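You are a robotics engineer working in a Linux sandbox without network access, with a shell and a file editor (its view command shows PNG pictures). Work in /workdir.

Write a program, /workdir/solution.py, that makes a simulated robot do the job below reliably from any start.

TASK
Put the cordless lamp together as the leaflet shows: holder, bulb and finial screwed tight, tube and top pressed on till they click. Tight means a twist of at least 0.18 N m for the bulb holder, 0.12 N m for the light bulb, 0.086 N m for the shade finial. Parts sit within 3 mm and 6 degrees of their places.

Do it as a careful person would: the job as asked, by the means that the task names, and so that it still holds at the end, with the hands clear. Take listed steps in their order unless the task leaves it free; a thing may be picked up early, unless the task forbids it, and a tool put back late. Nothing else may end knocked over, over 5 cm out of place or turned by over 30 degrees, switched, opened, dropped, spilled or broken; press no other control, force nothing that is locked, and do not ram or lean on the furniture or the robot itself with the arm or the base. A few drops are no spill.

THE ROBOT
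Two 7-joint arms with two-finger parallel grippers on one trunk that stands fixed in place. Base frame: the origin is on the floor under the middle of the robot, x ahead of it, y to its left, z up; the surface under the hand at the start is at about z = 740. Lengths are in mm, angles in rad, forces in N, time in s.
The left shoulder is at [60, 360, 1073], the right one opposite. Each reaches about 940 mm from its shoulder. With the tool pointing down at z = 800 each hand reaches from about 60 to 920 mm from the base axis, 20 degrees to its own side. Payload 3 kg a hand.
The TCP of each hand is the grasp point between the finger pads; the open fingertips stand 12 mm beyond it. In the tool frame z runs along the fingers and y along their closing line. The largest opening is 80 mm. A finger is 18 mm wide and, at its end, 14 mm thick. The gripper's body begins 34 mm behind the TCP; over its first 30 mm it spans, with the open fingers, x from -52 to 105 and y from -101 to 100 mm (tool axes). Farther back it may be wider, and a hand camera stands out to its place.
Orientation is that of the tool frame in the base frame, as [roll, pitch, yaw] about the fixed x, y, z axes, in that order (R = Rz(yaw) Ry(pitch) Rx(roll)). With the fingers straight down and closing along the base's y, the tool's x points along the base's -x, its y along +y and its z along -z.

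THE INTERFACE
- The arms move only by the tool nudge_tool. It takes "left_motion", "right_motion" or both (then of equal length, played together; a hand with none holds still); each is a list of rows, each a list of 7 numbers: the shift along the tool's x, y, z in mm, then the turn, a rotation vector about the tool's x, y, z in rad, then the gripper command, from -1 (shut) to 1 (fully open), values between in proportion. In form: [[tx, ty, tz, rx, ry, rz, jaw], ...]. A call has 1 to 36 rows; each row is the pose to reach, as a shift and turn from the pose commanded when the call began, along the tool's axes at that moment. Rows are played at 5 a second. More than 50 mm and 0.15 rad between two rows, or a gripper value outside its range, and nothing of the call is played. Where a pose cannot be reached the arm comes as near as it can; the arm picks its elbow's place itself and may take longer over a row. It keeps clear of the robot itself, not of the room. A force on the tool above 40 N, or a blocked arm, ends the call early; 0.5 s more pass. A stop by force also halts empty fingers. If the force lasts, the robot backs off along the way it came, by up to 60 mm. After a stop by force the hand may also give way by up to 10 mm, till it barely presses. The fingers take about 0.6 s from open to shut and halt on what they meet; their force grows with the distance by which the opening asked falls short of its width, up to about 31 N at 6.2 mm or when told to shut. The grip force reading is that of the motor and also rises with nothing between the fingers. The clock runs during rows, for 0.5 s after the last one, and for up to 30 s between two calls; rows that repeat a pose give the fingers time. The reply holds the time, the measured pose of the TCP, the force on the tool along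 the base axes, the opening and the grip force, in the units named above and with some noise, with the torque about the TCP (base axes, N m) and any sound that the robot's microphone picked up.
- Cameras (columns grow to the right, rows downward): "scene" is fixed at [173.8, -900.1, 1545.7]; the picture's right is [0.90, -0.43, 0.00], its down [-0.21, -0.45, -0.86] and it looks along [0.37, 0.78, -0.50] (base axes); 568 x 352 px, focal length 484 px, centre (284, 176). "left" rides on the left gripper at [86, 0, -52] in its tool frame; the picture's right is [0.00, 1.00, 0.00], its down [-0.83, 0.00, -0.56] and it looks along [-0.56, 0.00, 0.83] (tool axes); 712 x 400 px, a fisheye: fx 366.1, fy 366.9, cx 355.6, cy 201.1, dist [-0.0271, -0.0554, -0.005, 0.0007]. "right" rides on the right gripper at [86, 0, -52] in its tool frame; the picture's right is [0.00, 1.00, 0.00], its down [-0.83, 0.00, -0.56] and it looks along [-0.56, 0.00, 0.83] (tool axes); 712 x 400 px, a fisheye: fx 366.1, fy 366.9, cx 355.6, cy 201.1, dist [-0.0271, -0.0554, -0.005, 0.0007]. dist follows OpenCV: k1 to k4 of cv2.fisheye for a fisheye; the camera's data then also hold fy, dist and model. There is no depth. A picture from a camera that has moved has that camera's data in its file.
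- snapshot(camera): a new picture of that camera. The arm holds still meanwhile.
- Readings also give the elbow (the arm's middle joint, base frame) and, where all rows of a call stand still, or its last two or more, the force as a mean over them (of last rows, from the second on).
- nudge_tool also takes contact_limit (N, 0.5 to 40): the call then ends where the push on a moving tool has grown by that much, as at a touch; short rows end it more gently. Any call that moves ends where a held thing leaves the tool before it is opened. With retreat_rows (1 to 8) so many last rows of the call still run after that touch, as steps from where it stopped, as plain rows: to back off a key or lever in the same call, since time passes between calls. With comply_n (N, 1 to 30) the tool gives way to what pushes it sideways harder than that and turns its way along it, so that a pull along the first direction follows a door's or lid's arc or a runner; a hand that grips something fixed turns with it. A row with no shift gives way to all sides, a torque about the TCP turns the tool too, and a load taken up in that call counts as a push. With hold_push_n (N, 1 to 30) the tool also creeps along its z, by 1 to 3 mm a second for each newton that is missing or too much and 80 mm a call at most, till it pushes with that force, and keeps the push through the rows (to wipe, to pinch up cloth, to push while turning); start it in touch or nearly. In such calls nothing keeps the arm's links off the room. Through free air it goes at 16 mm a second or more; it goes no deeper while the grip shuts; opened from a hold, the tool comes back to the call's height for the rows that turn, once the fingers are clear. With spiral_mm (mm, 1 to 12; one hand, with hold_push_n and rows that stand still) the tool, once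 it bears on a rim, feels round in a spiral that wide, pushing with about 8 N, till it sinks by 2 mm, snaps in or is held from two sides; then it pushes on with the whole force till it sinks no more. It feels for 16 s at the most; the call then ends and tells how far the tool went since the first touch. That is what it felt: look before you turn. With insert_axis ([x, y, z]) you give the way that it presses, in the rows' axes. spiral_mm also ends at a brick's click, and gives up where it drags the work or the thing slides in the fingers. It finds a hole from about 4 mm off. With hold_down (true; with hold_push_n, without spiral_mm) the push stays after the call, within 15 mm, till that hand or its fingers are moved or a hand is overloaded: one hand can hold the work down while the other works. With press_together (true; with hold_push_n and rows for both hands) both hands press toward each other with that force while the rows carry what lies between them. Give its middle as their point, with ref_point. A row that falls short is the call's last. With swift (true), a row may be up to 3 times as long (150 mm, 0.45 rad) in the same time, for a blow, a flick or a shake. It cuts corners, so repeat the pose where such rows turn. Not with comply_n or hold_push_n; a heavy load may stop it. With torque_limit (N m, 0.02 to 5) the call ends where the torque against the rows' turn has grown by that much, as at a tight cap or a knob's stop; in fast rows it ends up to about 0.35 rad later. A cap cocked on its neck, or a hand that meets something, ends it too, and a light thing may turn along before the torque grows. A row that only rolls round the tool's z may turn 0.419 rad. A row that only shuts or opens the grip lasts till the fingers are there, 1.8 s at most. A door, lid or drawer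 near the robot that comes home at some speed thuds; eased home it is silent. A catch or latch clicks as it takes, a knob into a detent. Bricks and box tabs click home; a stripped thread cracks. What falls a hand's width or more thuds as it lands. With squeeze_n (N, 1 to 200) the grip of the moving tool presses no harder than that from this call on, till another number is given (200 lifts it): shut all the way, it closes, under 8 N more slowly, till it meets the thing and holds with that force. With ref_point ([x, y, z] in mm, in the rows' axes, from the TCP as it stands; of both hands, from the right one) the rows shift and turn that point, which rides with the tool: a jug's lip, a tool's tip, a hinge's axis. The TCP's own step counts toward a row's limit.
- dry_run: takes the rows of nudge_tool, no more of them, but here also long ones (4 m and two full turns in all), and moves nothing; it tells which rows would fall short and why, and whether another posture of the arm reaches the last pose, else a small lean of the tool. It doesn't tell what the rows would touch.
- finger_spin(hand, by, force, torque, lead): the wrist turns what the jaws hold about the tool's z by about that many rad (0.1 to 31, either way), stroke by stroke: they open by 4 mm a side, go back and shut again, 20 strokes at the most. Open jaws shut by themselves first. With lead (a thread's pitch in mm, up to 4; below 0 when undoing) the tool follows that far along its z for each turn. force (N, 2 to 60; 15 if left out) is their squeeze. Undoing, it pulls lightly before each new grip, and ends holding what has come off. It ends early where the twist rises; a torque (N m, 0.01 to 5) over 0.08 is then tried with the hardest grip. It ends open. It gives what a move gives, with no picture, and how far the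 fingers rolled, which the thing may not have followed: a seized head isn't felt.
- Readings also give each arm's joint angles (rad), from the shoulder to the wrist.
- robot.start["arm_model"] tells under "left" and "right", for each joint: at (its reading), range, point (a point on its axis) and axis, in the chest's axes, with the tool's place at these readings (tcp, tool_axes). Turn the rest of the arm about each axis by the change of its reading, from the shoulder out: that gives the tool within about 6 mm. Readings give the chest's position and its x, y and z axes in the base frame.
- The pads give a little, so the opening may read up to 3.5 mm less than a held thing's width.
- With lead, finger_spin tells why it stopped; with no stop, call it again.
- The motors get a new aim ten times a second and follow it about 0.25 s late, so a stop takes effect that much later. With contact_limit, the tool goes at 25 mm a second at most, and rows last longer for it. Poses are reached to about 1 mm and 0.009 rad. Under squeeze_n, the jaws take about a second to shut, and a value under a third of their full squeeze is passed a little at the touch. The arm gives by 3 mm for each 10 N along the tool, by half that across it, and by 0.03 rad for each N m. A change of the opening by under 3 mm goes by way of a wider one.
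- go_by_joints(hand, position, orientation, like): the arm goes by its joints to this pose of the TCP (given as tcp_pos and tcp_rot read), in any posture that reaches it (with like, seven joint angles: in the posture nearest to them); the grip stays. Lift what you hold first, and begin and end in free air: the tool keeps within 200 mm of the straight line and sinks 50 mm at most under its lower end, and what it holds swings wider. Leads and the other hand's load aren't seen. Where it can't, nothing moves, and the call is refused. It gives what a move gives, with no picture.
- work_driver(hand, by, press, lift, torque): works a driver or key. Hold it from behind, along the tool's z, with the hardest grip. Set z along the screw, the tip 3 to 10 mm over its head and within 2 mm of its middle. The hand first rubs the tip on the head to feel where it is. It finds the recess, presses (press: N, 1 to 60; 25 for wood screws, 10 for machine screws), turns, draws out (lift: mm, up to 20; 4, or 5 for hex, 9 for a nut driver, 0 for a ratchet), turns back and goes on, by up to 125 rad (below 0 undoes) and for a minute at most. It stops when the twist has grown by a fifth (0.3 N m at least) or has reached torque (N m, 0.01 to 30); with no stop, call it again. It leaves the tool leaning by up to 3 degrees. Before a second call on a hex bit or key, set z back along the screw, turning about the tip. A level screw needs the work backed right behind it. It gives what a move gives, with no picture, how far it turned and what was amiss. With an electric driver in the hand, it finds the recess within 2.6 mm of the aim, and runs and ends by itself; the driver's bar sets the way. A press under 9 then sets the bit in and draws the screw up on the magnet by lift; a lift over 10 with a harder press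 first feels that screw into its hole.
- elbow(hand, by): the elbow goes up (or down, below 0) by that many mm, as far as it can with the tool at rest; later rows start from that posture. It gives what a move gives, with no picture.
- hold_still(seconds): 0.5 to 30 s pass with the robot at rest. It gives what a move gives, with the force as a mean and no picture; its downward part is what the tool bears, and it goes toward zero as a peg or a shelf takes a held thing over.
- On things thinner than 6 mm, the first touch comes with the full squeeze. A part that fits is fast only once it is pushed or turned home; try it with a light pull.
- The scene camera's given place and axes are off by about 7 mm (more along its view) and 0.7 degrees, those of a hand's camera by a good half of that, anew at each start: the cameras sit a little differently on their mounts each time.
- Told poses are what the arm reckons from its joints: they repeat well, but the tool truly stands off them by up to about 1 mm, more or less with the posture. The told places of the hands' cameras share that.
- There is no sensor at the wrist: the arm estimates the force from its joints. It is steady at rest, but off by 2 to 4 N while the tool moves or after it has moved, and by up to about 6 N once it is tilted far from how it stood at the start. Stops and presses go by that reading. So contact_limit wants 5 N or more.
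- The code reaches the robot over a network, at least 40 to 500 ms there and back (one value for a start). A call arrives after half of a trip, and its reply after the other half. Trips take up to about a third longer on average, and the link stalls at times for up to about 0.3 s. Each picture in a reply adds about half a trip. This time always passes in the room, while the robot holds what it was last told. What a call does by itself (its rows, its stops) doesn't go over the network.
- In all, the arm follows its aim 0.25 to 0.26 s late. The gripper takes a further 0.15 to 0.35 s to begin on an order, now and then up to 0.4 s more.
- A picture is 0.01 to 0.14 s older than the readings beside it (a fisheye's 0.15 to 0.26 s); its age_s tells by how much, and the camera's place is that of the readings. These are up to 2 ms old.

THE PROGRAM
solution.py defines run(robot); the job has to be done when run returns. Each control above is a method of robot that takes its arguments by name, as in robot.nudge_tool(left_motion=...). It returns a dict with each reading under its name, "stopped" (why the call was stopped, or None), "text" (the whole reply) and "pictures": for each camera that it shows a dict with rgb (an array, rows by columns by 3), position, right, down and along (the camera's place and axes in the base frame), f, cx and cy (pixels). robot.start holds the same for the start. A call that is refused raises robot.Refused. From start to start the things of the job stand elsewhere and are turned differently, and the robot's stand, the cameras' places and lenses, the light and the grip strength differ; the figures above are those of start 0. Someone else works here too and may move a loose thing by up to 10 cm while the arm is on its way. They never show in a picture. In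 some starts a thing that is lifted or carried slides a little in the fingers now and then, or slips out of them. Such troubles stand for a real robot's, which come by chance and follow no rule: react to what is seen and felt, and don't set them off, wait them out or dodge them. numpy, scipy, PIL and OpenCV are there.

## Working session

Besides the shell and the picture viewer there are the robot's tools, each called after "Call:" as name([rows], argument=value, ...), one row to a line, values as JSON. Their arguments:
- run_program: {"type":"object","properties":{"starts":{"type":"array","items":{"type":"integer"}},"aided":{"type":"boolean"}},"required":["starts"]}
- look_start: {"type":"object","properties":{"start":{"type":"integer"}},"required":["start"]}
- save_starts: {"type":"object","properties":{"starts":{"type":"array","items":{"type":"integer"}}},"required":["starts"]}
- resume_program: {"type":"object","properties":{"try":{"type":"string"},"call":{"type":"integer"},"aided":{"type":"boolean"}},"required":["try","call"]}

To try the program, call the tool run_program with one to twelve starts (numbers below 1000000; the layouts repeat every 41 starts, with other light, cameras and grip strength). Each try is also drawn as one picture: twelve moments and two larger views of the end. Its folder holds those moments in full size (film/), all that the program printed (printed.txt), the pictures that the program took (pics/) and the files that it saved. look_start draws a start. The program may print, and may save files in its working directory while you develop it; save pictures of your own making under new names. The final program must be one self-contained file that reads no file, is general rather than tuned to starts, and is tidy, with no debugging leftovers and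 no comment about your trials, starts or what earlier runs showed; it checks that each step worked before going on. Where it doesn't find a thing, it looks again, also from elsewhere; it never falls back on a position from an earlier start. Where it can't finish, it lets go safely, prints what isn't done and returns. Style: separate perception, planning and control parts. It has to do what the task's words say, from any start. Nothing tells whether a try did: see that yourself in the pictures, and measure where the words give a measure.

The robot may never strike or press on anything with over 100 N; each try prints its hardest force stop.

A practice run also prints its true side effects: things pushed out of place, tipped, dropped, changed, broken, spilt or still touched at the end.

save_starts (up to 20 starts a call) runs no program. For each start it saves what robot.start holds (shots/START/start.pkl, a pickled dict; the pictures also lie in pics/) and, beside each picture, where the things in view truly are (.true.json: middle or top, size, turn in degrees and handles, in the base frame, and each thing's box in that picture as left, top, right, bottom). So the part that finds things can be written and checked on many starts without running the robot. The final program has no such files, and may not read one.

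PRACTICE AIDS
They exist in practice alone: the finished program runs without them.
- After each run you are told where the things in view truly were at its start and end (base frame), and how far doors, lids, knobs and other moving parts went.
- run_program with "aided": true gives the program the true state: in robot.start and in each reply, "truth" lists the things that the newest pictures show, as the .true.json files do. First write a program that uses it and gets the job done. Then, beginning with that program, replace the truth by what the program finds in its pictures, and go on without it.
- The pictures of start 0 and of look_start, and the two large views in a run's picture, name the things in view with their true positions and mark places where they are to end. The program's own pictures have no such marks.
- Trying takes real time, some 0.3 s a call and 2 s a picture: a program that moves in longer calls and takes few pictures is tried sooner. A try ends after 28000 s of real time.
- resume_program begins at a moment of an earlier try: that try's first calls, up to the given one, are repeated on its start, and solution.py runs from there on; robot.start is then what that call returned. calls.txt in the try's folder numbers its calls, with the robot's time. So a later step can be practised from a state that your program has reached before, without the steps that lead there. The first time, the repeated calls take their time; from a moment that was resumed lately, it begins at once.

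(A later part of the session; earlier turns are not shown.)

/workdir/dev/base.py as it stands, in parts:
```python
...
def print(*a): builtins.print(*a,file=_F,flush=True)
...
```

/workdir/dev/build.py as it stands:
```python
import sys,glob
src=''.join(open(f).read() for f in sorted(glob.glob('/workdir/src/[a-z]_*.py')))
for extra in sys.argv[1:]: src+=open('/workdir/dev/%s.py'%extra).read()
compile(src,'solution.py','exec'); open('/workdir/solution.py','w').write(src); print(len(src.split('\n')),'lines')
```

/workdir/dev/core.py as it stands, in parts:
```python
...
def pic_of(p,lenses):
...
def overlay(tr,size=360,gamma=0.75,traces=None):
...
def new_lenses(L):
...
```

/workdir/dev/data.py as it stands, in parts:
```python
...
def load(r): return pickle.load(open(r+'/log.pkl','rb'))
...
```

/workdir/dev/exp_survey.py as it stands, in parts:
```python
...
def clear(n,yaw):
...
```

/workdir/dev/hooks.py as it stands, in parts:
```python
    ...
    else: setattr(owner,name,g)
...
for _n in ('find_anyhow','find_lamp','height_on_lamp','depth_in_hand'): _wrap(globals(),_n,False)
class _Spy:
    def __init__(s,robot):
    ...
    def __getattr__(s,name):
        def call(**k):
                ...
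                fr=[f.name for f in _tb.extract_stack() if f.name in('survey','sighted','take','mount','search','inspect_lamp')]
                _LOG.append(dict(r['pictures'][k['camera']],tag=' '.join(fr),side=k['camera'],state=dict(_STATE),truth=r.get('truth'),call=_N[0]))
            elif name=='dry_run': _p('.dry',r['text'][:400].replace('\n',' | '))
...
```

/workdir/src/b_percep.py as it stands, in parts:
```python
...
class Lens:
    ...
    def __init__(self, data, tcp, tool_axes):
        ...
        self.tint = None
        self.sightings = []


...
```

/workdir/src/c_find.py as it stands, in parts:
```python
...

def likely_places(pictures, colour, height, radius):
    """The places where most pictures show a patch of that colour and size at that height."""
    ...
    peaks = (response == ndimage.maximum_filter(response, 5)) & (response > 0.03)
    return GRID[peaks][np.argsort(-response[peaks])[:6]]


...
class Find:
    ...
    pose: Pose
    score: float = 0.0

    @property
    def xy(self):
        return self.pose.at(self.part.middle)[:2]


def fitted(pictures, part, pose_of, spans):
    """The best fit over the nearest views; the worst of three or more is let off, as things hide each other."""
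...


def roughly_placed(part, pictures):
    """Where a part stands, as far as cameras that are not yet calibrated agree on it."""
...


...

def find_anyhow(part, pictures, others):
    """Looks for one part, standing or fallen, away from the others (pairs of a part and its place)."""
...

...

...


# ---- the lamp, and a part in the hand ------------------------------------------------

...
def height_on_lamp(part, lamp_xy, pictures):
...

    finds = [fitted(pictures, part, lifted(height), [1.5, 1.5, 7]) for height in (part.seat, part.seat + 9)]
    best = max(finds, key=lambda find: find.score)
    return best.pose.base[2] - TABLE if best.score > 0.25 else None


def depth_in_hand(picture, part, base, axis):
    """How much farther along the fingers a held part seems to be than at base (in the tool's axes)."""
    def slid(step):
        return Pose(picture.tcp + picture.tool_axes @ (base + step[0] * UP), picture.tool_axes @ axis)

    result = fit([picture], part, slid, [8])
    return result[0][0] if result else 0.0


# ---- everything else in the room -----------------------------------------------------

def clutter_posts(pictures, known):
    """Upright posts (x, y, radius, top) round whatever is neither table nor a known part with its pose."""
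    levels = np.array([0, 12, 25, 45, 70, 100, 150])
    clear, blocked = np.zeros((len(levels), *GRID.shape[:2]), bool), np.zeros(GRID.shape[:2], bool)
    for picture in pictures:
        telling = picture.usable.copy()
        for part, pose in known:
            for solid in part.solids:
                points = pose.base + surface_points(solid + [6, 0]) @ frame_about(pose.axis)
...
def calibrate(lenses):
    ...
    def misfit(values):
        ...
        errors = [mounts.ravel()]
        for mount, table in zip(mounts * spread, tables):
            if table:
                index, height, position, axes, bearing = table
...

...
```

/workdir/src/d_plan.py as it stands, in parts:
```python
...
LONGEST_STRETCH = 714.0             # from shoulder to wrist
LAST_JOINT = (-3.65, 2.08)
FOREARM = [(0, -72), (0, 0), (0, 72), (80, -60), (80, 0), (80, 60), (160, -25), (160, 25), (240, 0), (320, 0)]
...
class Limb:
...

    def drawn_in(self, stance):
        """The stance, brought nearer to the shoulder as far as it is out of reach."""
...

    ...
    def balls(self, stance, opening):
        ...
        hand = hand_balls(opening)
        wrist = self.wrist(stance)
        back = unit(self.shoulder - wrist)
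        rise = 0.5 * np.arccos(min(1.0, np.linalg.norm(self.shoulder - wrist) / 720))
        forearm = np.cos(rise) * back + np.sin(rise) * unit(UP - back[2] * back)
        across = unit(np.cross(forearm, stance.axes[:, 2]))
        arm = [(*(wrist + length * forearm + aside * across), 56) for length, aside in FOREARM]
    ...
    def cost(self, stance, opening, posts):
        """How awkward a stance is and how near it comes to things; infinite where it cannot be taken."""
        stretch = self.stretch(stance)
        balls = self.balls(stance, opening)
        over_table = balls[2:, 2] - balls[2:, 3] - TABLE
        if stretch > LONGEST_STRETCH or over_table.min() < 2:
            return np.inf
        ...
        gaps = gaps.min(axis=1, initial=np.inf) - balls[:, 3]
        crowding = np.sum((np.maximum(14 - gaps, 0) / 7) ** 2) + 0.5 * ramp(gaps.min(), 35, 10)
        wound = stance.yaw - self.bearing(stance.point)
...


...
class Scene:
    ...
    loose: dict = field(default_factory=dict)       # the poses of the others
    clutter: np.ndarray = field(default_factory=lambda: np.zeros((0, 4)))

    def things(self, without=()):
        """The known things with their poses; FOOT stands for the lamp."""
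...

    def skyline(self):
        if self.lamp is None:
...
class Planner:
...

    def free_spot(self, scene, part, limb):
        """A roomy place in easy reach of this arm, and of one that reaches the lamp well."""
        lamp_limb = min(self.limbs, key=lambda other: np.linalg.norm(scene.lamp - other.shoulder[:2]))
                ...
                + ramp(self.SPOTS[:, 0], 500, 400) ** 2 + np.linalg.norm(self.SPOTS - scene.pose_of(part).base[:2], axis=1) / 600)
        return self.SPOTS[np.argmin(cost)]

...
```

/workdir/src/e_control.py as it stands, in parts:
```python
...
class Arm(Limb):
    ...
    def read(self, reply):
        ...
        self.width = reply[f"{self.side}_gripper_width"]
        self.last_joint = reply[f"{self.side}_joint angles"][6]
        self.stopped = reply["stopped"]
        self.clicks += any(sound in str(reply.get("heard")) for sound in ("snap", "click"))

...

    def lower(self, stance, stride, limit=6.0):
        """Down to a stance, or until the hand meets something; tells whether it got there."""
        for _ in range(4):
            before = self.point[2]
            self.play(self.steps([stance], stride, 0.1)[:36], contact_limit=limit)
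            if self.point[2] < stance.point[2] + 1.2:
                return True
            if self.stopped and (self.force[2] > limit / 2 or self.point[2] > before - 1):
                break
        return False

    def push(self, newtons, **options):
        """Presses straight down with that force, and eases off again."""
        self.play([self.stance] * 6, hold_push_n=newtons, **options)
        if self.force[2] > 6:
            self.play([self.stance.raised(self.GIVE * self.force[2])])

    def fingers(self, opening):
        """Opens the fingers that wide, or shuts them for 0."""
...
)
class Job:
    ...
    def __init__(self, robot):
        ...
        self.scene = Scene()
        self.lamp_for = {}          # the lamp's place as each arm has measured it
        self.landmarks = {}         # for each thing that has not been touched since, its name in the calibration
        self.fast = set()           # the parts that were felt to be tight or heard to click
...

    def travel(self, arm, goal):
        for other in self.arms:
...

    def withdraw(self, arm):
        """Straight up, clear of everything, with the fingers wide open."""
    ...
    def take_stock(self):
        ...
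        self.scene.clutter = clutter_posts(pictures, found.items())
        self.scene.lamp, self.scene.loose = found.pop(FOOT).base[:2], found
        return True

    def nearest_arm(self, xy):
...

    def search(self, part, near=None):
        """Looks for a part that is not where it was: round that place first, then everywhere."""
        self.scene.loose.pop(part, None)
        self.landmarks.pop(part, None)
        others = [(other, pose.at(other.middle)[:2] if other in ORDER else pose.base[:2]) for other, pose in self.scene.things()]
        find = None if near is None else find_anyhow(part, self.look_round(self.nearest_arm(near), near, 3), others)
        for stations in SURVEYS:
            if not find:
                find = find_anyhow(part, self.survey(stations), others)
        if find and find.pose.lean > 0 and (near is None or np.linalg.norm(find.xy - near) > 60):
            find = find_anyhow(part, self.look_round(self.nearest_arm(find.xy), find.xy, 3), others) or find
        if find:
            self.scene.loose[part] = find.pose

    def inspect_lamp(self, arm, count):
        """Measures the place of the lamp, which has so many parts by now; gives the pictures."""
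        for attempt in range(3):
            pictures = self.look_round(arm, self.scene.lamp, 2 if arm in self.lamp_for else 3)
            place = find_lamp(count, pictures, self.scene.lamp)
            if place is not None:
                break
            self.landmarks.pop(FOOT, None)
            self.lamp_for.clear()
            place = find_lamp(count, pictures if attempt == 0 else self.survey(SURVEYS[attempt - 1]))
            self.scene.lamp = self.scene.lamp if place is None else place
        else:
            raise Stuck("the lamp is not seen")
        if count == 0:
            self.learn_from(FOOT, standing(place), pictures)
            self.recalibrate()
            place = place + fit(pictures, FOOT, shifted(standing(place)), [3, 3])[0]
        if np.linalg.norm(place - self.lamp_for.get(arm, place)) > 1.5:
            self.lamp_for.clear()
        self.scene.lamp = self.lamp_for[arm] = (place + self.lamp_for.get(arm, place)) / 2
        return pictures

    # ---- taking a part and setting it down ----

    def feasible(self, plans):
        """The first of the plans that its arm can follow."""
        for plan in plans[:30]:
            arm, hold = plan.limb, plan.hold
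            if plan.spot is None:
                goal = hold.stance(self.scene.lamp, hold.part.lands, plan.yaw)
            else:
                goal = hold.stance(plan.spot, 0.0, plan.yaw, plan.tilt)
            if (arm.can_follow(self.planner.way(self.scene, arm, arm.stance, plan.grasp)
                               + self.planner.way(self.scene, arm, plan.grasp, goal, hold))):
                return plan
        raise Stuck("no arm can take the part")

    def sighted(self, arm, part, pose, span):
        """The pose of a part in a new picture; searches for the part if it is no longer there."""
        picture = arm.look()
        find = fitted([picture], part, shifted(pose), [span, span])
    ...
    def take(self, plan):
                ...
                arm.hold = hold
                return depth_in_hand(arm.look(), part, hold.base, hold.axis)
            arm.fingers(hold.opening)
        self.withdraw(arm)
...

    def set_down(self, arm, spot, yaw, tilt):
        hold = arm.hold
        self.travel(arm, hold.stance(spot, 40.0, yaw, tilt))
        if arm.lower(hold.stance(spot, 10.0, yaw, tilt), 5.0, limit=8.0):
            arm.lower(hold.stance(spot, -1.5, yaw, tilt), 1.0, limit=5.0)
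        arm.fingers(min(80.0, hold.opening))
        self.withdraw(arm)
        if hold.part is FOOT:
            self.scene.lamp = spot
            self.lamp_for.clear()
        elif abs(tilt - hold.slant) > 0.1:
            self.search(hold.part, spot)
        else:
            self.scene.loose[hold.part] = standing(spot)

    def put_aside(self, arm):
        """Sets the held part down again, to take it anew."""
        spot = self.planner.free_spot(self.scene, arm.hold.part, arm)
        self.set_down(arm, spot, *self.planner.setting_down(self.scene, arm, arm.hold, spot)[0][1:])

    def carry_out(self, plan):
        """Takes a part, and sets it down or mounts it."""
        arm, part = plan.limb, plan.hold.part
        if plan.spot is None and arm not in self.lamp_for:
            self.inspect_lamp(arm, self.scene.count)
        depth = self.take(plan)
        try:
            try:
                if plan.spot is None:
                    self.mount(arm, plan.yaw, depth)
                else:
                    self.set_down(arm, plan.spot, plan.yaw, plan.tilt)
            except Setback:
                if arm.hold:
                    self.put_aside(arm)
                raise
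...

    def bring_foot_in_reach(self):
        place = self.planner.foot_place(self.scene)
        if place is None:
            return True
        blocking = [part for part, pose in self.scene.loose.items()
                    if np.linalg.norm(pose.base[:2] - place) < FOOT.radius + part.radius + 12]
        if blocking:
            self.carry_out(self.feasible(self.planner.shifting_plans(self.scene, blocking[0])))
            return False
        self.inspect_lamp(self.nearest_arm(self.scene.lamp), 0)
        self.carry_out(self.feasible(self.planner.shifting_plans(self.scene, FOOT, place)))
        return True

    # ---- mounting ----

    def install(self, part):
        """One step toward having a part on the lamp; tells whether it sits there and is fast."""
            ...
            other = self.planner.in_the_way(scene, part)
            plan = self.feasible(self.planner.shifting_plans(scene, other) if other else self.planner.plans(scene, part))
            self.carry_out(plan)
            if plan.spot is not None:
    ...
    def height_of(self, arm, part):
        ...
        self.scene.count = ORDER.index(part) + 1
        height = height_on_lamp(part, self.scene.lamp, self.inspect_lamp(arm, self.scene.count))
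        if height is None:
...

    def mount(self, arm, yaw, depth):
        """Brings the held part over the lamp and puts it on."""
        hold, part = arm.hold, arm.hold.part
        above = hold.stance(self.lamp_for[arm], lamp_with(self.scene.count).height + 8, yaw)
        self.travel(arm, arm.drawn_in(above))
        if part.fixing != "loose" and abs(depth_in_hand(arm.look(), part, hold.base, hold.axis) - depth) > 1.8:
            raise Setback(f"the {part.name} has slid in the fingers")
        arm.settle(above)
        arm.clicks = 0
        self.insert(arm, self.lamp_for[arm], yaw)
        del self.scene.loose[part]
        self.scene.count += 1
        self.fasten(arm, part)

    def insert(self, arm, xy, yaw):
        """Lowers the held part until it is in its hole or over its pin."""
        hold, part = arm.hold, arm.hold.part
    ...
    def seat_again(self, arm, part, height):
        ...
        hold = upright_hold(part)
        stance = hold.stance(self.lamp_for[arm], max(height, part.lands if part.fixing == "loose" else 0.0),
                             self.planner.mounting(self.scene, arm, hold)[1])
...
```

View /workdir/runs/014_start3/film.png

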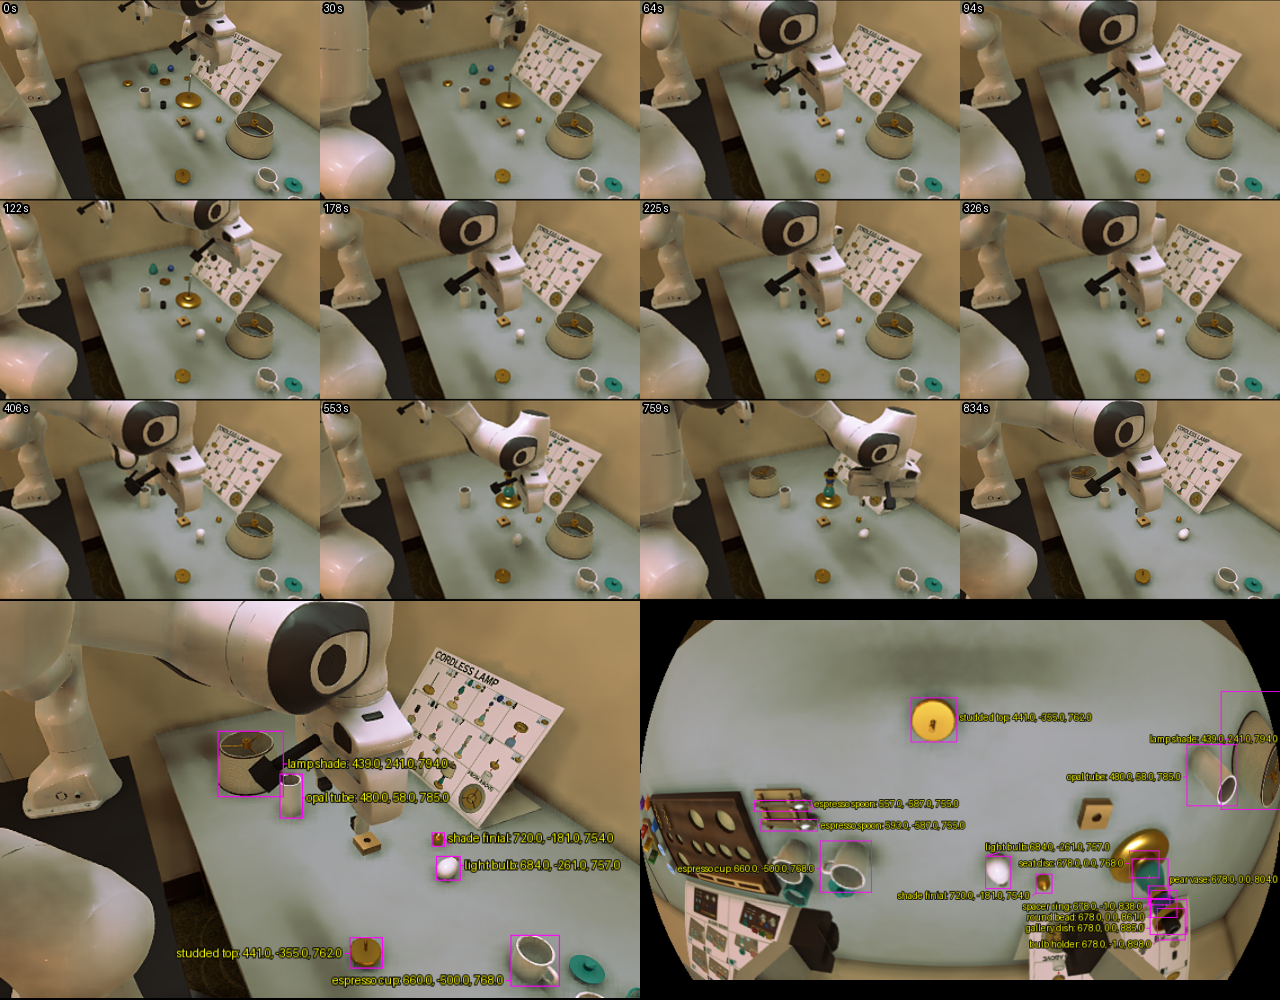

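```bash
cd /workdir && cat dev/montage.py dev/data.py | head -40; cat > dev/rl.py <<'EOF'
"""helpers for logs of whole runs"""
from core import *
def load_run(name):
    L=pickle.load(open('/workdir/runs/%s/log.pkl'%name,'rb'))
    lenses=new_lenses(L)
    return L,lenses
def with_mount(p,lenses):
    q=pic_of(p,lenses)
    if 'mount' in p:
        import copy; q.lens=copy.copy(q.lens); q.lens.mount=p['mount']
    q.call=p['call']
    return q
def calibrated(name):
    L,lenses=load_run(name)
    if not any('mount' in p for p in L):
        pics=[pic_of(p,lenses) for p in L if p['tag']=='survey'][:10]
        calibrate_on_table(pics,list(lenses.values()))
        for f in find_standing((FOOT,*ORDER),pics): note_sightings(f.part,f.pose,pics,f.part,6)
        calibrate(list(lenses.values()))
    else:
        for p in L:
            if p['tag']=='survey' and lenses[p['side']].tint is None: pic_of(p,lenses)
    return L,lenses
def by_call(L,lenses,*calls):
    return [with_mount(p,lenses) for p in L if p['call'] in calls and p['side']!='scene']
EOF
cat > dev/t15.py <<'EOF'
from rl import *
ims=[]
L,le=calibrated('014_start3')
print([(p['call'],p['tag']) for p in L if 55<p['call']<66 or 100<p['call']<106])
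for q in by_call(L,le,61,63):
    tr=Trace(q,SEAT,standing((678.5,0.7),22)); print(tr.support(),tr.stands_out()); ims.append(overlay(tr,400))
for q in by_call(L,le,318,342,344):
    base=np.array([0.1,0,41.5]); tr=Trace(q,BULB,Pose(q.tcp+q.tool_axes@base,-q.tool_axes[:,2])); print(tr.support(),tr.share); ims.append(overlay(tr,400))
for q in by_call(L,le,395,397,399):
    tr=Trace(q,BULB,resting(BULB,(683,-253),np.radians(-158),np.radians(78))); print(tr.support(),tr.share); ims.append(overlay(tr,400))
cv2.imwrite('/tmp/a.png',np.vstack([np.hstack(ims[:4]),np.hstack(ims[4:8])]))
EOF
python3 dev/t15.py
```

```text
import sys, cv2, numpy as np
def montage(files, cols, scale=1.0, labels=None):
    ims=[cv2.imread(f) if isinstance(f,str) else f for f in files]
    ims=[cv2.resize(i,None,fx=scale,fy=scale,interpolation=cv2.INTER_CUBIC if scale>1 else cv2.INTER_AREA) for i in ims]
    h=max(i.shape[0] for i in ims); w=max(i.shape[1] for i in ims)
    rows=(len(ims)+cols-1)//cols
    out=np.zeros((rows*h,cols*w,3),np.uint8)
    for k,i in enumerate(ims):
        r,c=divmod(k,cols)
        out[r*h:r*h+i.shape[0],c*w:c*w+i.shape[1]]=i
        l=labels[k] if labels else (files[k] if isinstance(files[k],str) else str(k))
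        cv2.putText(out,str(l)[-40:],(c*w+3,r*h+12),cv2.FONT_HERSHEY_SIMPLEX,0.4,(0,255,255),1)
    return out
if __name__=='__main__':
    cv2.imwrite(sys.argv[1],montage(sys.argv[4:],int(sys.argv[2]),float(sys.argv[3])))
import pickle,glob,numpy as np,functools
RUNS=sorted(glob.glob('/workdir/runs/011_start*'))+sorted(glob.glob('/workdir/runs/012_start*'))
def load(r): return pickle.load(open(r+'/log.pkl','rb'))
def truth_of(pics):
    T={}
    for p in pics:
        for t in p.get('truth') or []: T.setdefault(t['name'],t)
    return T
[(61, 'inspect_lamp'), (63, 'inspect_lamp'), (65, 'search survey'), (103, 'inspect_lamp'), (105, 'inspect_lamp')]
0.32098780665604787 0.35289010405540466
0.2799410481189793 0.31548595428466797
0.18592530170286198 0.5294117647058824
0.13190188600789146 0.5247524752475248
0.15762535921734022 0.5247524752475248
0.3154165849382158 1.0
0.3731230463200215 1.0
0.40072215508758424 1.0
```

View /tmp/a.png

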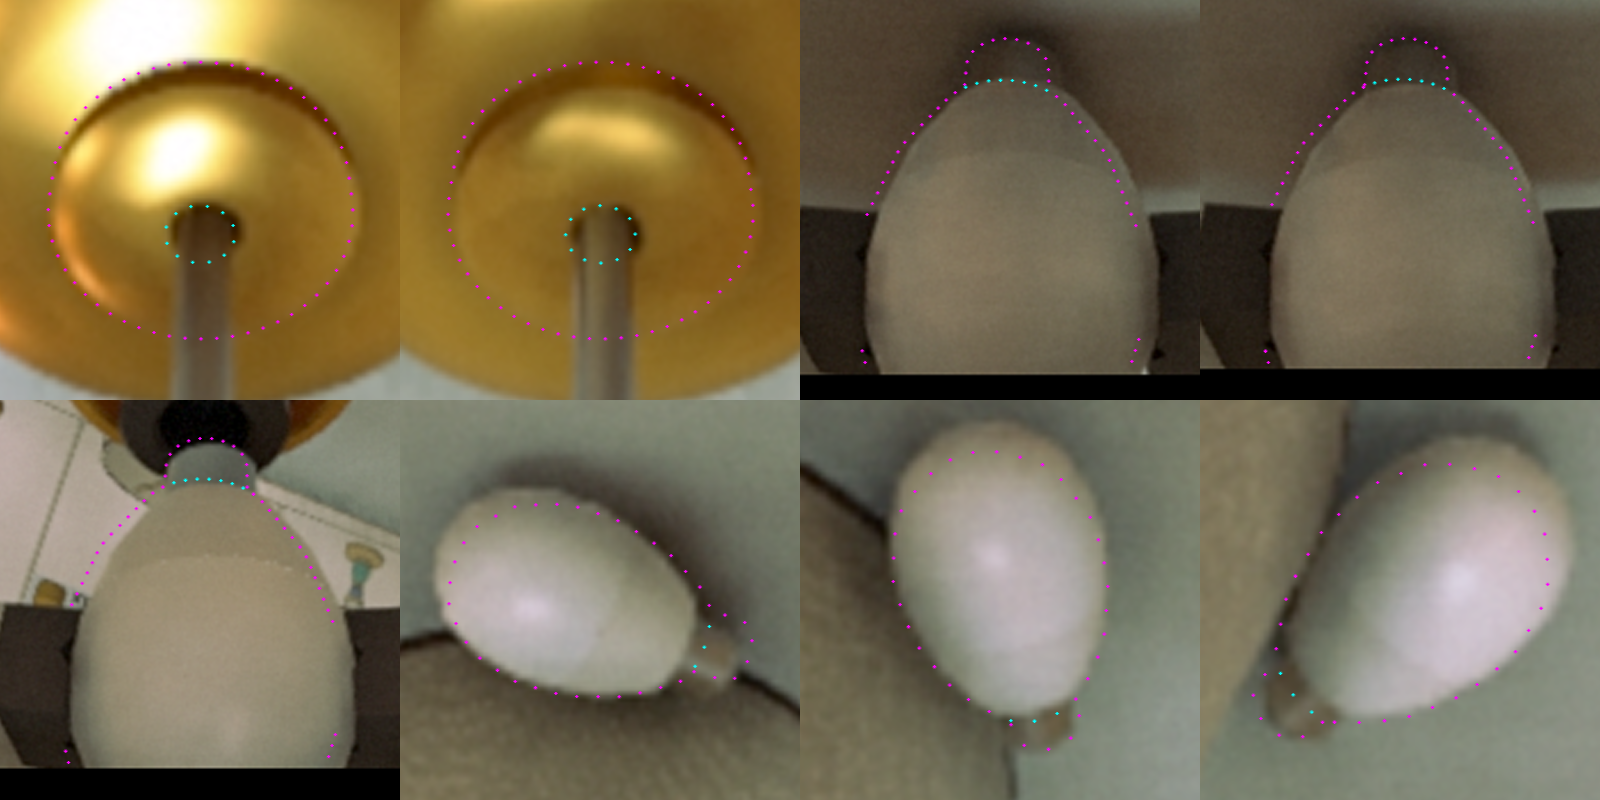

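```bash
cd /workdir && cat > dev/t16.py <<'EOF'
from rl import *
import sys
name='014_start3'
L,le=calibrated(name)
groups=[]
for p in L:
    if p['tag'].endswith('inspect_lamp'):
        if groups and p['call']-groups[-1][-1]['call']<=2: groups[-1].append(p)
        else: groups.append([p])
for g in groups:
    pics=[with_mount(p,le) for p in g]; T=pics[0].truth
    xy=np.array(T['lamp foot']['centre'][:2]) if 'lamp foot' in T else np.array([678.,0])
    count=sum(1 for p in ORDER if p.name in T and np.hypot(*(np.array(T[p.name]['centre'][:2])-xy))<5)
    xy=find_lamp(count,pics,xy); out=[]
    for k in (count-1,count):
        if k<0: continue
        part=ORDER[k]
        for h in (part.seat,part.seat+9):
            r=fit(pics,part,lambda v:standing(xy+v[:2],h+v[2]),[1.5,1.5,7])
            out.append('%s%s %.1f s%.2f q%.2f'%('+' if k<count else '-',part.name[:6],h+r[0][2]-part.seat,np.mean([t.support() for t in r[1]]),np.mean([quality(t) for t in r[1]])))
    print(g[0]['call'],count,' | '.join(out))
for c,part,base in ((318,BULB,[.9,0,41.9]),(342,BULB,[.1,0,41.5]),(344,BULB,[.1,0,41.5]),(289,HOLDER,[.2,0,25.7]),(291,HOLDER,[.2,0,25.7]),(219,DISH,[.4,0,14.1]),(199,BEAD,[.5,0,17.1]),(178,RING,[-.2,0,14.2]),(154,VASE,[.2,0,25.6])):
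    q=by_call(L,le,c)[0]
    r=fit([q],part,lambda v:Pose(q.tcp+q.tool_axes@(np.array(base)+[0,v[0],v[1]]),-q.tool_axes[:,2]),[2.5,8])
    print(c,q.side,part.name,r[0],r[1][0].support())
EOF
python3 dev/t16.py
```

```text
37 0 -seat d 1.4 s0.05 q0.04 | -seat d 10.5 s0.05 q0.04
61 1 +seat d 0.7 s0.36 q0.24 | +seat d 4.4 s0.31 q0.21 | -pear v -4.7 s0.13 q0.06 | -pear v 10.0 s0.05 q0.02
103 1 +seat d 0.6 s0.35 q0.24 | +seat d 4.7 s0.30 q0.20 | -pear v -4.8 s0.14 q0.07 | -pear v 9.9 s0.03 q0.02
143 1 +seat d 1.1 s0.38 q0.25 | +seat d 1.2 s0.38 q0.25 | -pear v -3.9 s0.13 q0.07 | -pear v 5.4 s0.05 q0.02
165 2 +pear v -1.2 s0.47 q0.40 | +pear v -0.2 s0.45 q0.39 | -spacer 3.7 s0.11 q0.06 | -spacer 3.7 s0.11 q0.06
187 3 +spacer -0.4 s0.53 q0.47 | +spacer 9.0 s0.26 q0.18 | -round  -5.4 s0.11 q0.06 | -round  9.2 s0.09 q0.04
208 4 +round  -0.5 s0.54 q0.49 | +round  2.0 s0.32 q0.27 | -galler -2.2 s0.09 q0.04 | -galler 10.1 s0.07 q0.04
231 5 +galler 0.3 s0.58 q0.54 | +galler 0.8 s0.59 q0.54 | -bulb h 4.7 s0.10 q0.05 | -bulb h 14.5 s0.15 q0.08
305 6 +bulb h -0.7 s0.50 q0.45 | +bulb h 7.5 s0.25 q0.18 | -light  2.3 s0.16 q0.11 | -light  12.1 s0.16 q0.11
330 6 +bulb h 0.8 s0.55 q0.47 | +bulb h 0.8 s0.55 q0.47 | -light  -3.2 s0.19 q0.14 | -light  12.5 s0.19 q0.12
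318 right light bulb [ 1.5  -0.64] 0.6380526147165112
342 right light bulb [ 1.57 -0.57] 0.6081792926528763
344 right light bulb [ 1.55 -0.88] 0.443741135915776
289 left bulb holder [ 1.78 -0.74] 0.576084055373343
291 left bulb holder [ 1.9  -0.71] 0.5076908158481414
219 left gallery dish [ 1.78 -1.69] 0.5259566199754475
199 left round bead [0.78 0.39] 0.41924821485364505
178 left spacer ring [ 1.9  -0.96] 0.7168144148349478
154 left pear vase [ 1.58 -1.97] 0.5229458822991393
```

```bash
cd /workdir && python3 - <<'EOF'
def edit(p):
    global s,path
    path=p; s=open(p).read()
def rep(a,b):
    global s
    assert s.count(a)==1,(s.count(a),a)
    s=s.replace(a,b); open(path,'w').write(s)
edit('src/d_plan.py')
rep('''    def drawn_in(self, stance):''','''    def forearm(self, stance):
        """The way from the wrist to the raised elbow, and the way at right angles to it under the arm."""
        back = self.shoulder - self.wrist(stance)
        span = np.linalg.norm(back)
        rise = np.arccos(min(1.0, (span ** 2 + LOWER_ARM ** 2 - UPPER_ARM ** 2) / (2 * span * LOWER_ARM)))
        back, over = back / span, unit(UP - back[2] * back / span ** 2)
        return np.cos(rise) * back + np.sin(rise) * over, np.sin(rise) * back - np.cos(rise) * over

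    def bend(self, stance):
        """How far the wrist is bent down; it cannot be bent far the other way."""
        to_elbow, under = self.forearm(stance)
        return float(np.arctan2(stance.axes[:, 2] @ under, -stance.axes[:, 2] @ to_elbow)) - 0.21

    def drawn_in(self, stance):''')
rep('''        wrist = self.wrist(stance)
        back = unit(self.shoulder - wrist)
        rise = 0.5 * np.arccos(min(1.0, np.linalg.norm(self.shoulder - wrist) / 720))
        forearm = np.cos(rise) * back + np.sin(rise) * unit(UP - back[2] * back)
''','''        wrist, forearm = self.wrist(stance), self.forearm(stance)[0]
''')
rep('''LAST_JOINT =''','''UPPER_ARM, LOWER_ARM = 326.6, 392.8
LAST_JOINT =''')
EOF
cat > dev/t17.py <<'EOF'
from rl import *
L,le=load_run('014_start3')
limbs={'left':Limb('left',np.array([60,360,1073.])),'right':Limb('right',np.array([60,-360,1073.]))}
for p in L[3::6]:
    h=p['side']; s=p['state']; A=Rotation.from_euler('xyz',s[h+'_tcp_rot']).as_matrix()
    st=Stance(np.array(s[h+'_tcp_pos']),np.arctan2(-A[0,1],A[1,1]),np.arctan2(A[2,0],-A[2,2]))
    l=limbs[h]
    print(h,st.point,'%.0f %.0f'%tuple(np.degrees([st.yaw,st.tilt])),np.array(s[h+'_joint angles']),'bend %.2f'%l.bend(st),(l.wrist(st)+LOWER_ARM*l.forearm(st)[0]-s[h+'_elbow']).round())
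print(limbs['right'].bend(Stance(np.array([561,-260,821.]),0.2,-0.63)))
EOF
python3 dev/t17.py
```

```text
left [ 399.5  300.  1060.1] 0 5 [ 0.1  -0.58  0.06  2.64  0.05  1.16  0.13] bend 1.16 [ 2. 11. -0.]
right [ 640.5 -329.8 1059.8] 65 -0 [ 0.19  0.11 -0.15  1.96  0.02  1.08 -1.1 ] bend 1.07 [-1. -4.  0.]
left [619.6 -23.4 936.6] 21 0 [ 0.55  0.54  0.06  1.66 -0.04  0.95  0.99] bend 0.94 [-5. -6.  0.]
left [ 399.2  299.6 1059.6] 0 5 [ 0.33 -0.58 -0.15  2.64 -0.07  1.16  0.24] bend 1.16 [ -6. -30.   1.]
right [ 640.1 -330.3 1060.1] 65 -0 [ 0.48  0.12 -0.44  1.96  0.06  1.07 -1.12] bend 1.07 [  1. -14.   0.]
right [ 840.6 -195.5  937.1] 67 0 [ 0.25  1.07 -0.09  0.73  0.08  1.33 -0.99] bend 1.34 [ 1. -5. -0.]
left [ 641.1  330.3 1060.4] -65 -0 [ 0.2   0.11 -0.16  1.96  0.02  1.07 -1.1 ] bend 1.07 [0. 5. 0.]
right [ 639.8 -230.4 1059.6] 0 -12 [ 0.72  0.06 -0.5   2.09 -0.02  0.79  0.24] bend 0.79 [ 1. -7.  0.]
left [669.7  64.1 937.4] -82 0 [ 0.54  0.53 -0.1   1.67  0.06  0.94 -1.01] bend 0.94 [ 6. 10.  0.]
left [619.2 -22.2 937.6] 21 0 [ 0.93  0.56 -0.39  1.67  0.26  0.96  0.82] bend 0.95 [26. 39.  5.]
left [740.2 301.3 874.1] -5 0 [ 0.41  0.68 -0.38  1.66  0.31  0.87 -0.18] bend 0.84 [ 5. 53.  7.]
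left [650.3 197.4 783.2] -15 0 [ 0.55  0.67 -0.28  1.95  0.32  0.57 -0.21] bend 0.54 [14. 48.  4.]
left [546.6   9.3 768.4] 9 16 [ 0.77  0.73 -0.2   1.8   0.43  0.87  0.45] bend 0.82 [23. 34.  3.]
left [619.3 -22.8 958.1] 21 0 [ 0.58  0.5   0.02  1.66 -0.01  0.98  0.98] bend 0.98 [-2. -2.  0.]
right [669.6 -62.9 957.7] 82 0 [ 0.42  0.51  0.04  1.66 -0.02  0.98 -0.96] bend 0.98 [-2.  4. -0.]
right [ 559.3 -258.8  831. ] -4 0 [ 0.41  0.33 -0.19  2.36  0.14  0.46  0.17] bend 0.46 [  5. -20.   0.]
right [ 564.4 -310.7  758.9] 115 40 [ 0.6   0.58 -0.38  2.27 -1.2   0.52 -0.61] bend 0.07 [ 18. -33.  -5.]
right [ 614.9 -265.5  958.1] 9 -0 [-0.15  0.19  0.33  2.14 -0.08  0.81  0.06] bend 0.81 [-3. 17.  1.]
right [ 674.2 -264.2  804.9] 22 -24 [-0.05  0.6   0.2   2.18  0.06 -0.04 -0.35] bend -0.04 [-3. 29.  1.]
right [ 634.4 -218.7  957.8] -43 -0 [ 0.39  0.26 -0.16  2.04  0.05  0.84  0.96] bend 0.85 [  3. -11.   0.]
right [ 618.3 -271.5  957.9] 9 0 [ 0.42  0.2  -0.27  2.13  0.07  0.82 -0.04] bend 0.82 [  2. -15.   1.]
right [ 649.9 -317.4  957.7] 60 -0 [ 0.42  0.28 -0.36  2.03  0.13  0.85 -1.07] bend 0.85 [  1. -28.   1.]
right [ 673.  -265.1  875.3] 22 -24 [ 0.53  0.45 -0.31  2.16  0.9   0.22 -0.96] bend 0.09 [  9. -57.   5.]
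right [ 675.7 -263.8  805.7] 22 -24 [ 0.5   0.63 -0.25  2.05  1.23  0.18 -1.25] bend -0.04 [ 14. -70.   7.]
right [ 631.7 -219.1  957.9] -43 -0 [ 1.27  0.53 -1.11  2.02  0.58  0.96  0.6 ] bend 0.84 [  27. -122.   30.]
-0.5827563927547422
```

```bash
cd /workdir && cat > dev/ed.py <<'EOF'
s=path=None
def edit(p):
    global s,path
    path='/workdir/'+p; s=open(path).read()
def rep(a,b):
    global s
    assert s.count(a)==1,(s.count(a),a)
    s=s.replace(a,b); open(path,'w').write(s)
def between(a,b,new):
    """replaces from the start of a up to (not including) b"""
    global s
    assert s.count(a)==1,(s.count(a),a)
    i=s.index(a); j=len(s) if b is None else s.index(b,i+len(a))
    s=s[:i]+new+s[j:]; open(path,'w').write(s)
EOF
cd dev && python3 - <<'EOF'
from ed import *
edit('src/b_percep.py')
rep('''        self.sightings = []
''','''        self.sightings = []             # bearings of things that stand still
        self.centred = []               # points seen midway between the fingers
''')
edit('src/c_find.py')
between('def fitted(','def roughly_placed','''def fitted(pictures, part, pose_of, spans, measure=quality):
    """The best fit over the nearest views; the worst of three or more is let off, as things hide each other."""
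    first = pose_of(np.zeros(len(spans)))
    result = fit(best_views(part, first, pictures), part, pose_of, spans)
    if result is None:
        return Find(part, first)
    scores = sorted(map(measure, result[1]))
    score = float(np.mean(scores[len(scores) > 2:])) * (0.85 if len(scores) == 1 else 1.0)
    return Find(part, pose_of(result[0]), score, len(scores))


''')
rep('''    score: float = 0.0

''','''    score: float = 0.0
    views: int = 0

''')
between('def find_anyhow(','# ---- the lamp, and a part','''def find_anyhow(part, pictures, possible):
    """Looks for one part, standing or fallen, at the places for which possible(xy) holds."""
    def tumbling(xy, heading, lean):
        return lambda step: resting(part, xy + step[:2], heading + step[2], lean + sum(step[3:]))

    finds = [fitted(pictures, part, shifted(standing(xy)), [11, 11])
             for xy in likely_places(pictures, *part.mark, possible)[:4]]
    colour = "bright" if part.colour == "white" else part.colour
    for lean in np.radians(part.leans):
        places = likely_places(pictures, colour, part.rest_height(lean), max(part.radius, part.height / 3), possible)[:3]
        if lean > 3:
            finds += [fitted(pictures, part, shifted(resting(part, xy, 0.0, lean)), [11, 11]) for xy in places]
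        else:
            rough = [fitted(pictures, part, tumbling(xy, heading, lean), [9, 9, 0.3])
                     for xy in places for heading in np.arange(12) * np.pi / 6]
            finds += [fitted(pictures, part, tumbling(find.xy, find.pose.heading, lean), [2, 2, 0.1, 0.22])
                      for find in sorted(rough, key=lambda find: -find.score)[:3]]
    finds = [find for find in finds if find.score > SURE and find.views > 1 and possible(find.xy)]
    return max(finds, key=lambda find: find.score + 0.02 * (find.pose.lean == 0), default=None)


''')
rep('''def likely_places(pictures, colour, height, radius):''','''def likely_places(pictures, colour, height, radius, possible=None):''')
rep('''    return GRID[peaks][np.argsort(-response[peaks])[:6]]
''','''    return [xy for xy in GRID[peaks][np.argsort(-response[peaks])] if not possible or possible(xy)][:6]
''')
rep('''    finds = [fitted(pictures, part, lifted(height), [1.5, 1.5, 7]) for height in (part.seat, part.seat + 9)]
    best = max(finds, key=lambda find: find.score)
    return best.pose.base[2] - TABLE if best.score > 0.25 else None
''','''    finds = [fitted(pictures, part, lifted(height), [1.5, 1.5, 7], Trace.support) for height in (part.seat, part.seat + 9)]
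    best = max(finds, key=lambda find: find.score)
    return best.pose.base[2] - TABLE if best.score > 0.26 else None
''')
between('def depth_in_hand(','# ---- everything else','''def depth_in_hand(picture, part, base, axis):
    """How much farther along the fingers a held part seems to be than at base (in the tool's axes).

    As the part is midway between the fingers, its bearing is kept for the calibration of the camera.
    """
    def slid(step):
        return Pose(picture.tcp + picture.tool_axes @ (base + [0.0, *step]), picture.tool_axes @ axis)

    result = fit([picture], part, slid, [2.5, 8])
    if result is None:
        return 0.0
    trace = result[1][0]
    if trace.support() > 0.45:
        height = np.mean((trace.points - trace.pose.base) @ trace.pose.axis)
        picture.lens.centred.append(trace.picture.in_camera(trace.pose.at(height)))
    return result[0][1]


''')
rep('''        for mount, table in zip(mounts * spread, tables):
''','''        for lens, mount, table in zip(lenses, mounts * spread, tables):
            centred = np.reshape(lens.centred, (-1, 3)) @ turned(mount[3:]) + mount[:3]
            errors.append((centred - lens.tcp) @ lens.tool_axes[:, 1] / 0.25)
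''')
edit('src/d_plan.py')
rep('''        stretch = self.stretch(stance)
        balls''','''        stretch, bend = self.stretch(stance), self.bend(stance)
        balls''')
rep('''        if stretch > LONGEST_STRETCH or over_table.min() < 2:''','''        if stretch > LONGEST_STRETCH or bend < -0.35 or over_table.min() < 2:''')
rep('''        crowding = np.sum((np.maximum(14 - gaps, 0) / 7) ** 2) + 0.5 * ramp(gaps.min(), 35, 10)
        wound = stance.yaw - self.bearing(stance.point)
        return crowding + 0.2 * wound ** 2 + 4 * stance.tilt ** 2 + 1.5 * abs(stance.tilt) + 1.5 * ramp(stretch, 670, LONGEST_STRETCH) ** 2
''','''        if gaps.min() < -6:
            return np.inf
        crowding = np.sum((np.maximum(14 - gaps, 0) / 7) ** 2) + 0.5 * ramp(gaps.min(), 35, 10)
        posture = 0.2 * (stance.yaw - self.bearing(stance.point)) ** 2 + 4 * stance.tilt ** 2 + 1.5 * abs(stance.tilt)
        return crowding + posture + 1.5 * ramp(stretch, 670, LONGEST_STRETCH) ** 2 + 4 * ramp(bend, 0.35, -0.35) ** 2
''')
rep('''    def skyline(self):''','''    def has_room(self, part, xy):
        """Whether a part could be there: not where another is, nor in something taller than itself."""
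        tall = self.clutter[self.clutter[:, 3] > TABLE + max(part.height, 2 * part.radius) + 30]
        others = [(other, pose.at(other.middle)[:2]) for other, pose in self.things(without=(part,))]
        return (np.linalg.norm(tall[:, :2] - xy, axis=1).min(initial=np.inf) > 14
                and not any(overlap(Find(part, standing(xy)), *other) for other in others))

    def place(self, part, pose):
        """Notes where a part is; what was taken for clutter there is that part."""
        self.loose[part] = pose
        apart = np.linalg.norm(self.clutter[:, :2] - pose.at(part.middle)[:2], axis=1)
        self.clutter = self.clutter[apart > max(part.radius, 0.6 * part.height) + 20] if part in self.unseen else self.clutter
        self.unseen.discard(part)

    def skyline(self):''')
rep('''    clutter: np.ndarray = field(default_factory=lambda: np.zeros((0, 4)))
''','''    clutter: np.ndarray = field(default_factory=lambda: np.zeros((0, 4)))
    unseen: set = field(default_factory=set)        # the parts that were not known when the clutter was mapped
''')
edit('src/e_control.py')
rep('''        self.last_joint = reply[f"{self.side}_joint angles"][6]
''','''        self.last_joint = reply[f"{self.side}_joint angles"][6]
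        self.elbow = np.array(reply[f"{self.side}_elbow"], float)
''')
between('    def lower(self','    def push(','''    def lower(self, stance, stride, limit=6.0):
        """Down to a stance, or until the hand meets something; tells whether it got there."""
        for _ in range(5):
            before = self.point[2]
            self.play(self.steps([stance], stride, 0.1)[:36], contact_limit=limit)
            if self.point[2] < stance.point[2] + 1.2:
                return True
            if self.point[2] > before - 1 or (self.stopped and self.force[2] > 0.7 * limit):
                break
        return False

    def raise_elbow(self):
        """Brings the elbow back to the top if it has sunk sideways."""
        sunk = (self.wrist(self.stance) + LOWER_ARM * self.forearm(self.stance)[0] - self.elbow)[2]
        if sunk > 12:
            self.read(self.robot.elbow(hand=self.side, by=float(sunk)))

''')
rep('''        self.lamp_for = {}          # the lamp's place as each arm has measured it
''','''        self.lamp_views = {}        # for each arm, the number of parts on the lamp and its last pictures of it
''')
between('    def travel(self','    def withdraw(','''    def make_way_for(self, arm):
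        for other in self.arms:
            if other is not arm:
                self.park(other)

    def travel(self, arm, goal):
        self.make_way_for(arm)
        arm.go(*self.planner.way(self.scene, arm, arm.stance, goal, arm.hold))

    def park(self, arm):
        if np.linalg.norm(arm.point - arm.home.point) > 10:
            arm.go(*self.planner.way(self.scene, arm, arm.stance, arm.home, arm.hold))

''')
rep('''        self.scene.lamp, self.scene.loose = found.pop(FOOT).base[:2], found
''','''        self.scene.lamp, self.scene.loose = found.pop(FOOT).base[:2], found
        self.scene.unseen = set(ORDER) - set(found)
''')
between('    def search(self','    # ---- taking a part','''    def search(self, part, near=None):
        """Looks for a part that is not where it was: round that place first, then everywhere."""
        def find_round(place):
            return find_anyhow(part, self.look_round(self.nearest_arm(place), place, 3),
                               lambda xy: np.linalg.norm(xy - place) < 190 and self.scene.has_room(part, xy))

        self.scene.loose.pop(part, None)
        self.landmarks.pop(part, None)
        find = None if near is None else find_round(near)
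        if find and find.pose.lean > 0 and np.linalg.norm(find.xy - near) > 50:
            find = find_round(find.xy)
        for stations in SURVEYS:
            if not find:
                find = find_anyhow(part, self.survey(stations), lambda xy: self.scene.has_room(part, xy))
                find = find and find_round(find.xy)
        if find:
            self.scene.place(part, find.pose)

    def inspect_lamp(self, arm):
        """Looks at the lamp from several sides and measures its place; gives the pictures."""
        scene = self.scene
        for attempt in range(4):
            pictures = self.look_round(arm, scene.lamp, 2 if arm in self.lamp_views else 3)
            place = find_lamp(scene.count, pictures, scene.lamp)
            if place is not None:
                break
            self.forget_lamp()
            place = find_lamp(scene.count, self.survey(SURVEYS[attempt % 2]) if attempt else pictures)
            scene.lamp = scene.lamp if place is None else place
        else:
            raise Stuck("the lamp is not seen")
        if np.linalg.norm(place - scene.lamp) > 2.5:
            self.forget_lamp()
        if scene.count == 0:
            self.learn_from(FOOT, standing(place), pictures)
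            self.recalibrate()
        scene.lamp, self.lamp_views[arm] = place, (scene.count, pictures)
        return pictures

    def forget_lamp(self):
        self.landmarks.pop(FOOT, None)
        self.lamp_views.clear()

    def lamp_for(self, arm):
        """The lamp's place by this arm's pictures, with all that has been learnt of its camera since."""
        place = find_lamp(*self.lamp_views[arm], self.scene.lamp)
        return self.scene.lamp if place is None else place

''')
between('    def feasible(self','    def sighted(','''    def feasible(self, plans):
        """The first of the plans that its arm can follow."""
        for plan in plans[:30]:
            arm, hold = plan.limb, plan.hold
            if plan.spot is None:
                goal = hold.stance(self.scene.lamp, hold.part.lands, plan.yaw)
            else:
                goal = hold.stance(plan.spot, 0.0, plan.yaw, plan.tilt)
            self.make_way_for(arm)
            arm.raise_elbow()
            if (arm.can_follow(self.planner.way(self.scene, arm, arm.stance, plan.grasp)
                               + self.planner.way(self.scene, arm, plan.grasp, goal, hold))):
                return plan
        return None

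''')
rep('''                return depth_in_hand(arm.look(), part, hold.base, hold.axis)
''','''                depth = depth_in_hand(arm.look(), part, hold.base, hold.axis)
                self.recalibrate()
                return depth
''')
between('    def set_down(self','    def carry_out(','''    def set_down(self, arm, spot, yaw, tilt):
        """Lowers the held part onto the table and lets go."""
        hold = arm.hold
        self.travel(arm, hold.stance(spot, 40.0, yaw, tilt))
        if arm.lower(hold.stance(spot, 10.0, yaw, tilt), 5.0, limit=8.0):
            arm.lower(hold.stance(spot, -2.5, yaw, tilt), 1.0, limit=5.0)
        if arm.point[2] > hold.stance(spot, 9.0, yaw, tilt).point[2]:
            raise Setback(f"the {hold.part.name} did not get down to the table")
        arm.fingers(hold.opening)
        if hold.part is FOOT:
            self.scene.lamp = spot
            self.forget_lamp()
        else:
            self.scene.place(hold.part, standing(spot))
        self.withdraw(arm)
        if abs(tilt - hold.slant) > 0.1:
            self.search(hold.part, spot)

    def put_aside(self, arm):
        """Sets the held part down again, to take it anew."""
        hold, tried = arm.hold, []
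        for _ in range(4):
            spot = self.planner.free_spot(self.scene, hold.part, arm, tried)
            tried.append(spot)
            for _, yaw, tilt in self.planner.setting_down(self.scene, arm, hold, spot)[:4]:
                if arm.can_follow(self.planner.way(self.scene, arm, arm.stance, hold.stance(spot, 0.0, yaw, tilt), hold)):
                    try:
                        return self.set_down(arm, spot, yaw, tilt)
                    except Setback:
                        if not arm.hold:
                            raise
                        break
        raise Stuck(f"the {hold.part.name} cannot be set down")

''')
rep('''        if plan.spot is None and arm not in self.lamp_for:
            self.inspect_lamp(arm, self.scene.count)
''','''        if plan.spot is None and arm not in self.lamp_views:
            self.inspect_lamp(arm)
''')
between('    def bring_foot_in_reach(','    # ---- mounting','''    def bring_foot_in_reach(self):
        place = self.planner.foot_place(self.scene)
        if place is None:
            return True
        blocking = [part for part, pose in self.scene.loose.items()
                    if np.linalg.norm(pose.base[:2] - place) < FOOT.radius + part.radius + 12]
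        if blocking:
            plan = self.feasible(self.planner.shifting_plans(self.scene, blocking[0]))
        else:
            self.inspect_lamp(self.nearest_arm(self.scene.lamp))
            plan = self.feasible(self.planner.shifting_plans(self.scene, FOOT, place))
        if plan:
            self.carry_out(plan)
        return not (plan and blocking)

''')
rep('''            plan = self.feasible(self.planner.shifting_plans(scene, other) if other else self.planner.plans(scene, part))
''','''            plan = other and self.feasible(self.planner.shifting_plans(scene, other))
            plan = plan or self.feasible(self.planner.plans(scene, part))
            if not plan:
                self.search(part, scene.loose[part].at(part.middle)[:2])
                raise Setback(f"no arm can take the {part.name}")
''')
rep('''self.inspect_lamp(arm, self.scene.count))''','''self.inspect_lamp(arm))''')
between('    def mount(self','    def insert(','''    def mount(self, arm, yaw, depth):
        """Brings the held part over the lamp and puts it on."""
        hold, part, xy = arm.hold, arm.hold.part, self.lamp_for(arm)
        above = hold.stance(xy, lamp_with(self.scene.count).height + 8, yaw)
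        self.travel(arm, arm.drawn_in(above))
        picture = arm.look()
        if part.fixing != "loose" and abs(depth_in_hand(picture, part, hold.base, hold.axis) - depth) > 1.8:
            raise Setback(f"the {part.name} has slid in the fingers")
        arm.settle(above)
        arm.clicks = 0
        self.insert(arm, xy, yaw)
        del self.scene.loose[part]
        self.scene.count += 1
        self.fasten(arm, part)

''')
rep('''            self.lamp_for.clear()
            raise Setback(f"the {part.name} did not go on")''','''            self.forget_lamp()
            raise Setback(f"the {part.name} did not go on")''')
rep('''        stance = hold.stance(self.lamp_for[arm], max(''','''        stance = hold.stance(self.scene.lamp, max(''')
edit('src/d_plan.py')
rep('''    def free_spot(self, scene, part, limb):
        """A roomy place in easy reach of this arm, and of one that reaches the lamp well."""''','''    def free_spot(self, scene, part, limb, failed=()):
        """A roomy place in easy reach of this arm, and of one that reaches the lamp well."""''')
rep('''        return self.SPOTS[np.argmin(cost)]''','''        for spot in failed:
            cost[np.linalg.norm(self.SPOTS - spot, axis=1) < 80] = np.inf
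        return self.SPOTS[np.argmin(cost)]''')
edit('dev/hooks.py')
rep("truth=r.get('truth'),call=_N[0]))","truth=r.get('truth'),call=_N[0],mount=_JOB[0].arms[SIDES.index(k['camera'])].lens.mount.copy(),count=_JOB[0].scene.count))")
rep("class _Spy:","_JOB=[]; _init=Job.__init__\ndef _i(self,robot): _JOB.append(self); _init(self,robot)\nJob.__init__=_i\nclass _Spy:")
rep("'insert','let_go'","'insert','let_go','lamp_for'")
EOF
cd .. && sed -i 's/^for _n in (.install.,\(.*\),.lamp_for.,\(.*\)$/for _n in ('"'install'"',\1,\2/' dev/hooks.py && grep -n "^for _n" dev/hooks.py && python3 dev/build.py hooks && python3 -m pyflakes solution.py 2>/dev/null | head; grep -n "lamp_for" solution.py
```

```text
35:for _n in ('install','carry_out','search','inspect_lamp','sighted','take','set_down','put_aside','mount','fasten','height_of','seat_again','insert','let_go','survey','bring_foot_in_reach'): _wrap(Job,_n)
36:for _n in ('find_anyhow','find_lamp','height_on_lamp','depth_in_hand'): _wrap(globals(),_n,False)
1666 lines
1334:    def lamp_for(self, arm):
1508:        hold, part, xy = arm.hold, arm.hold.part, self.lamp_for(arm)
```

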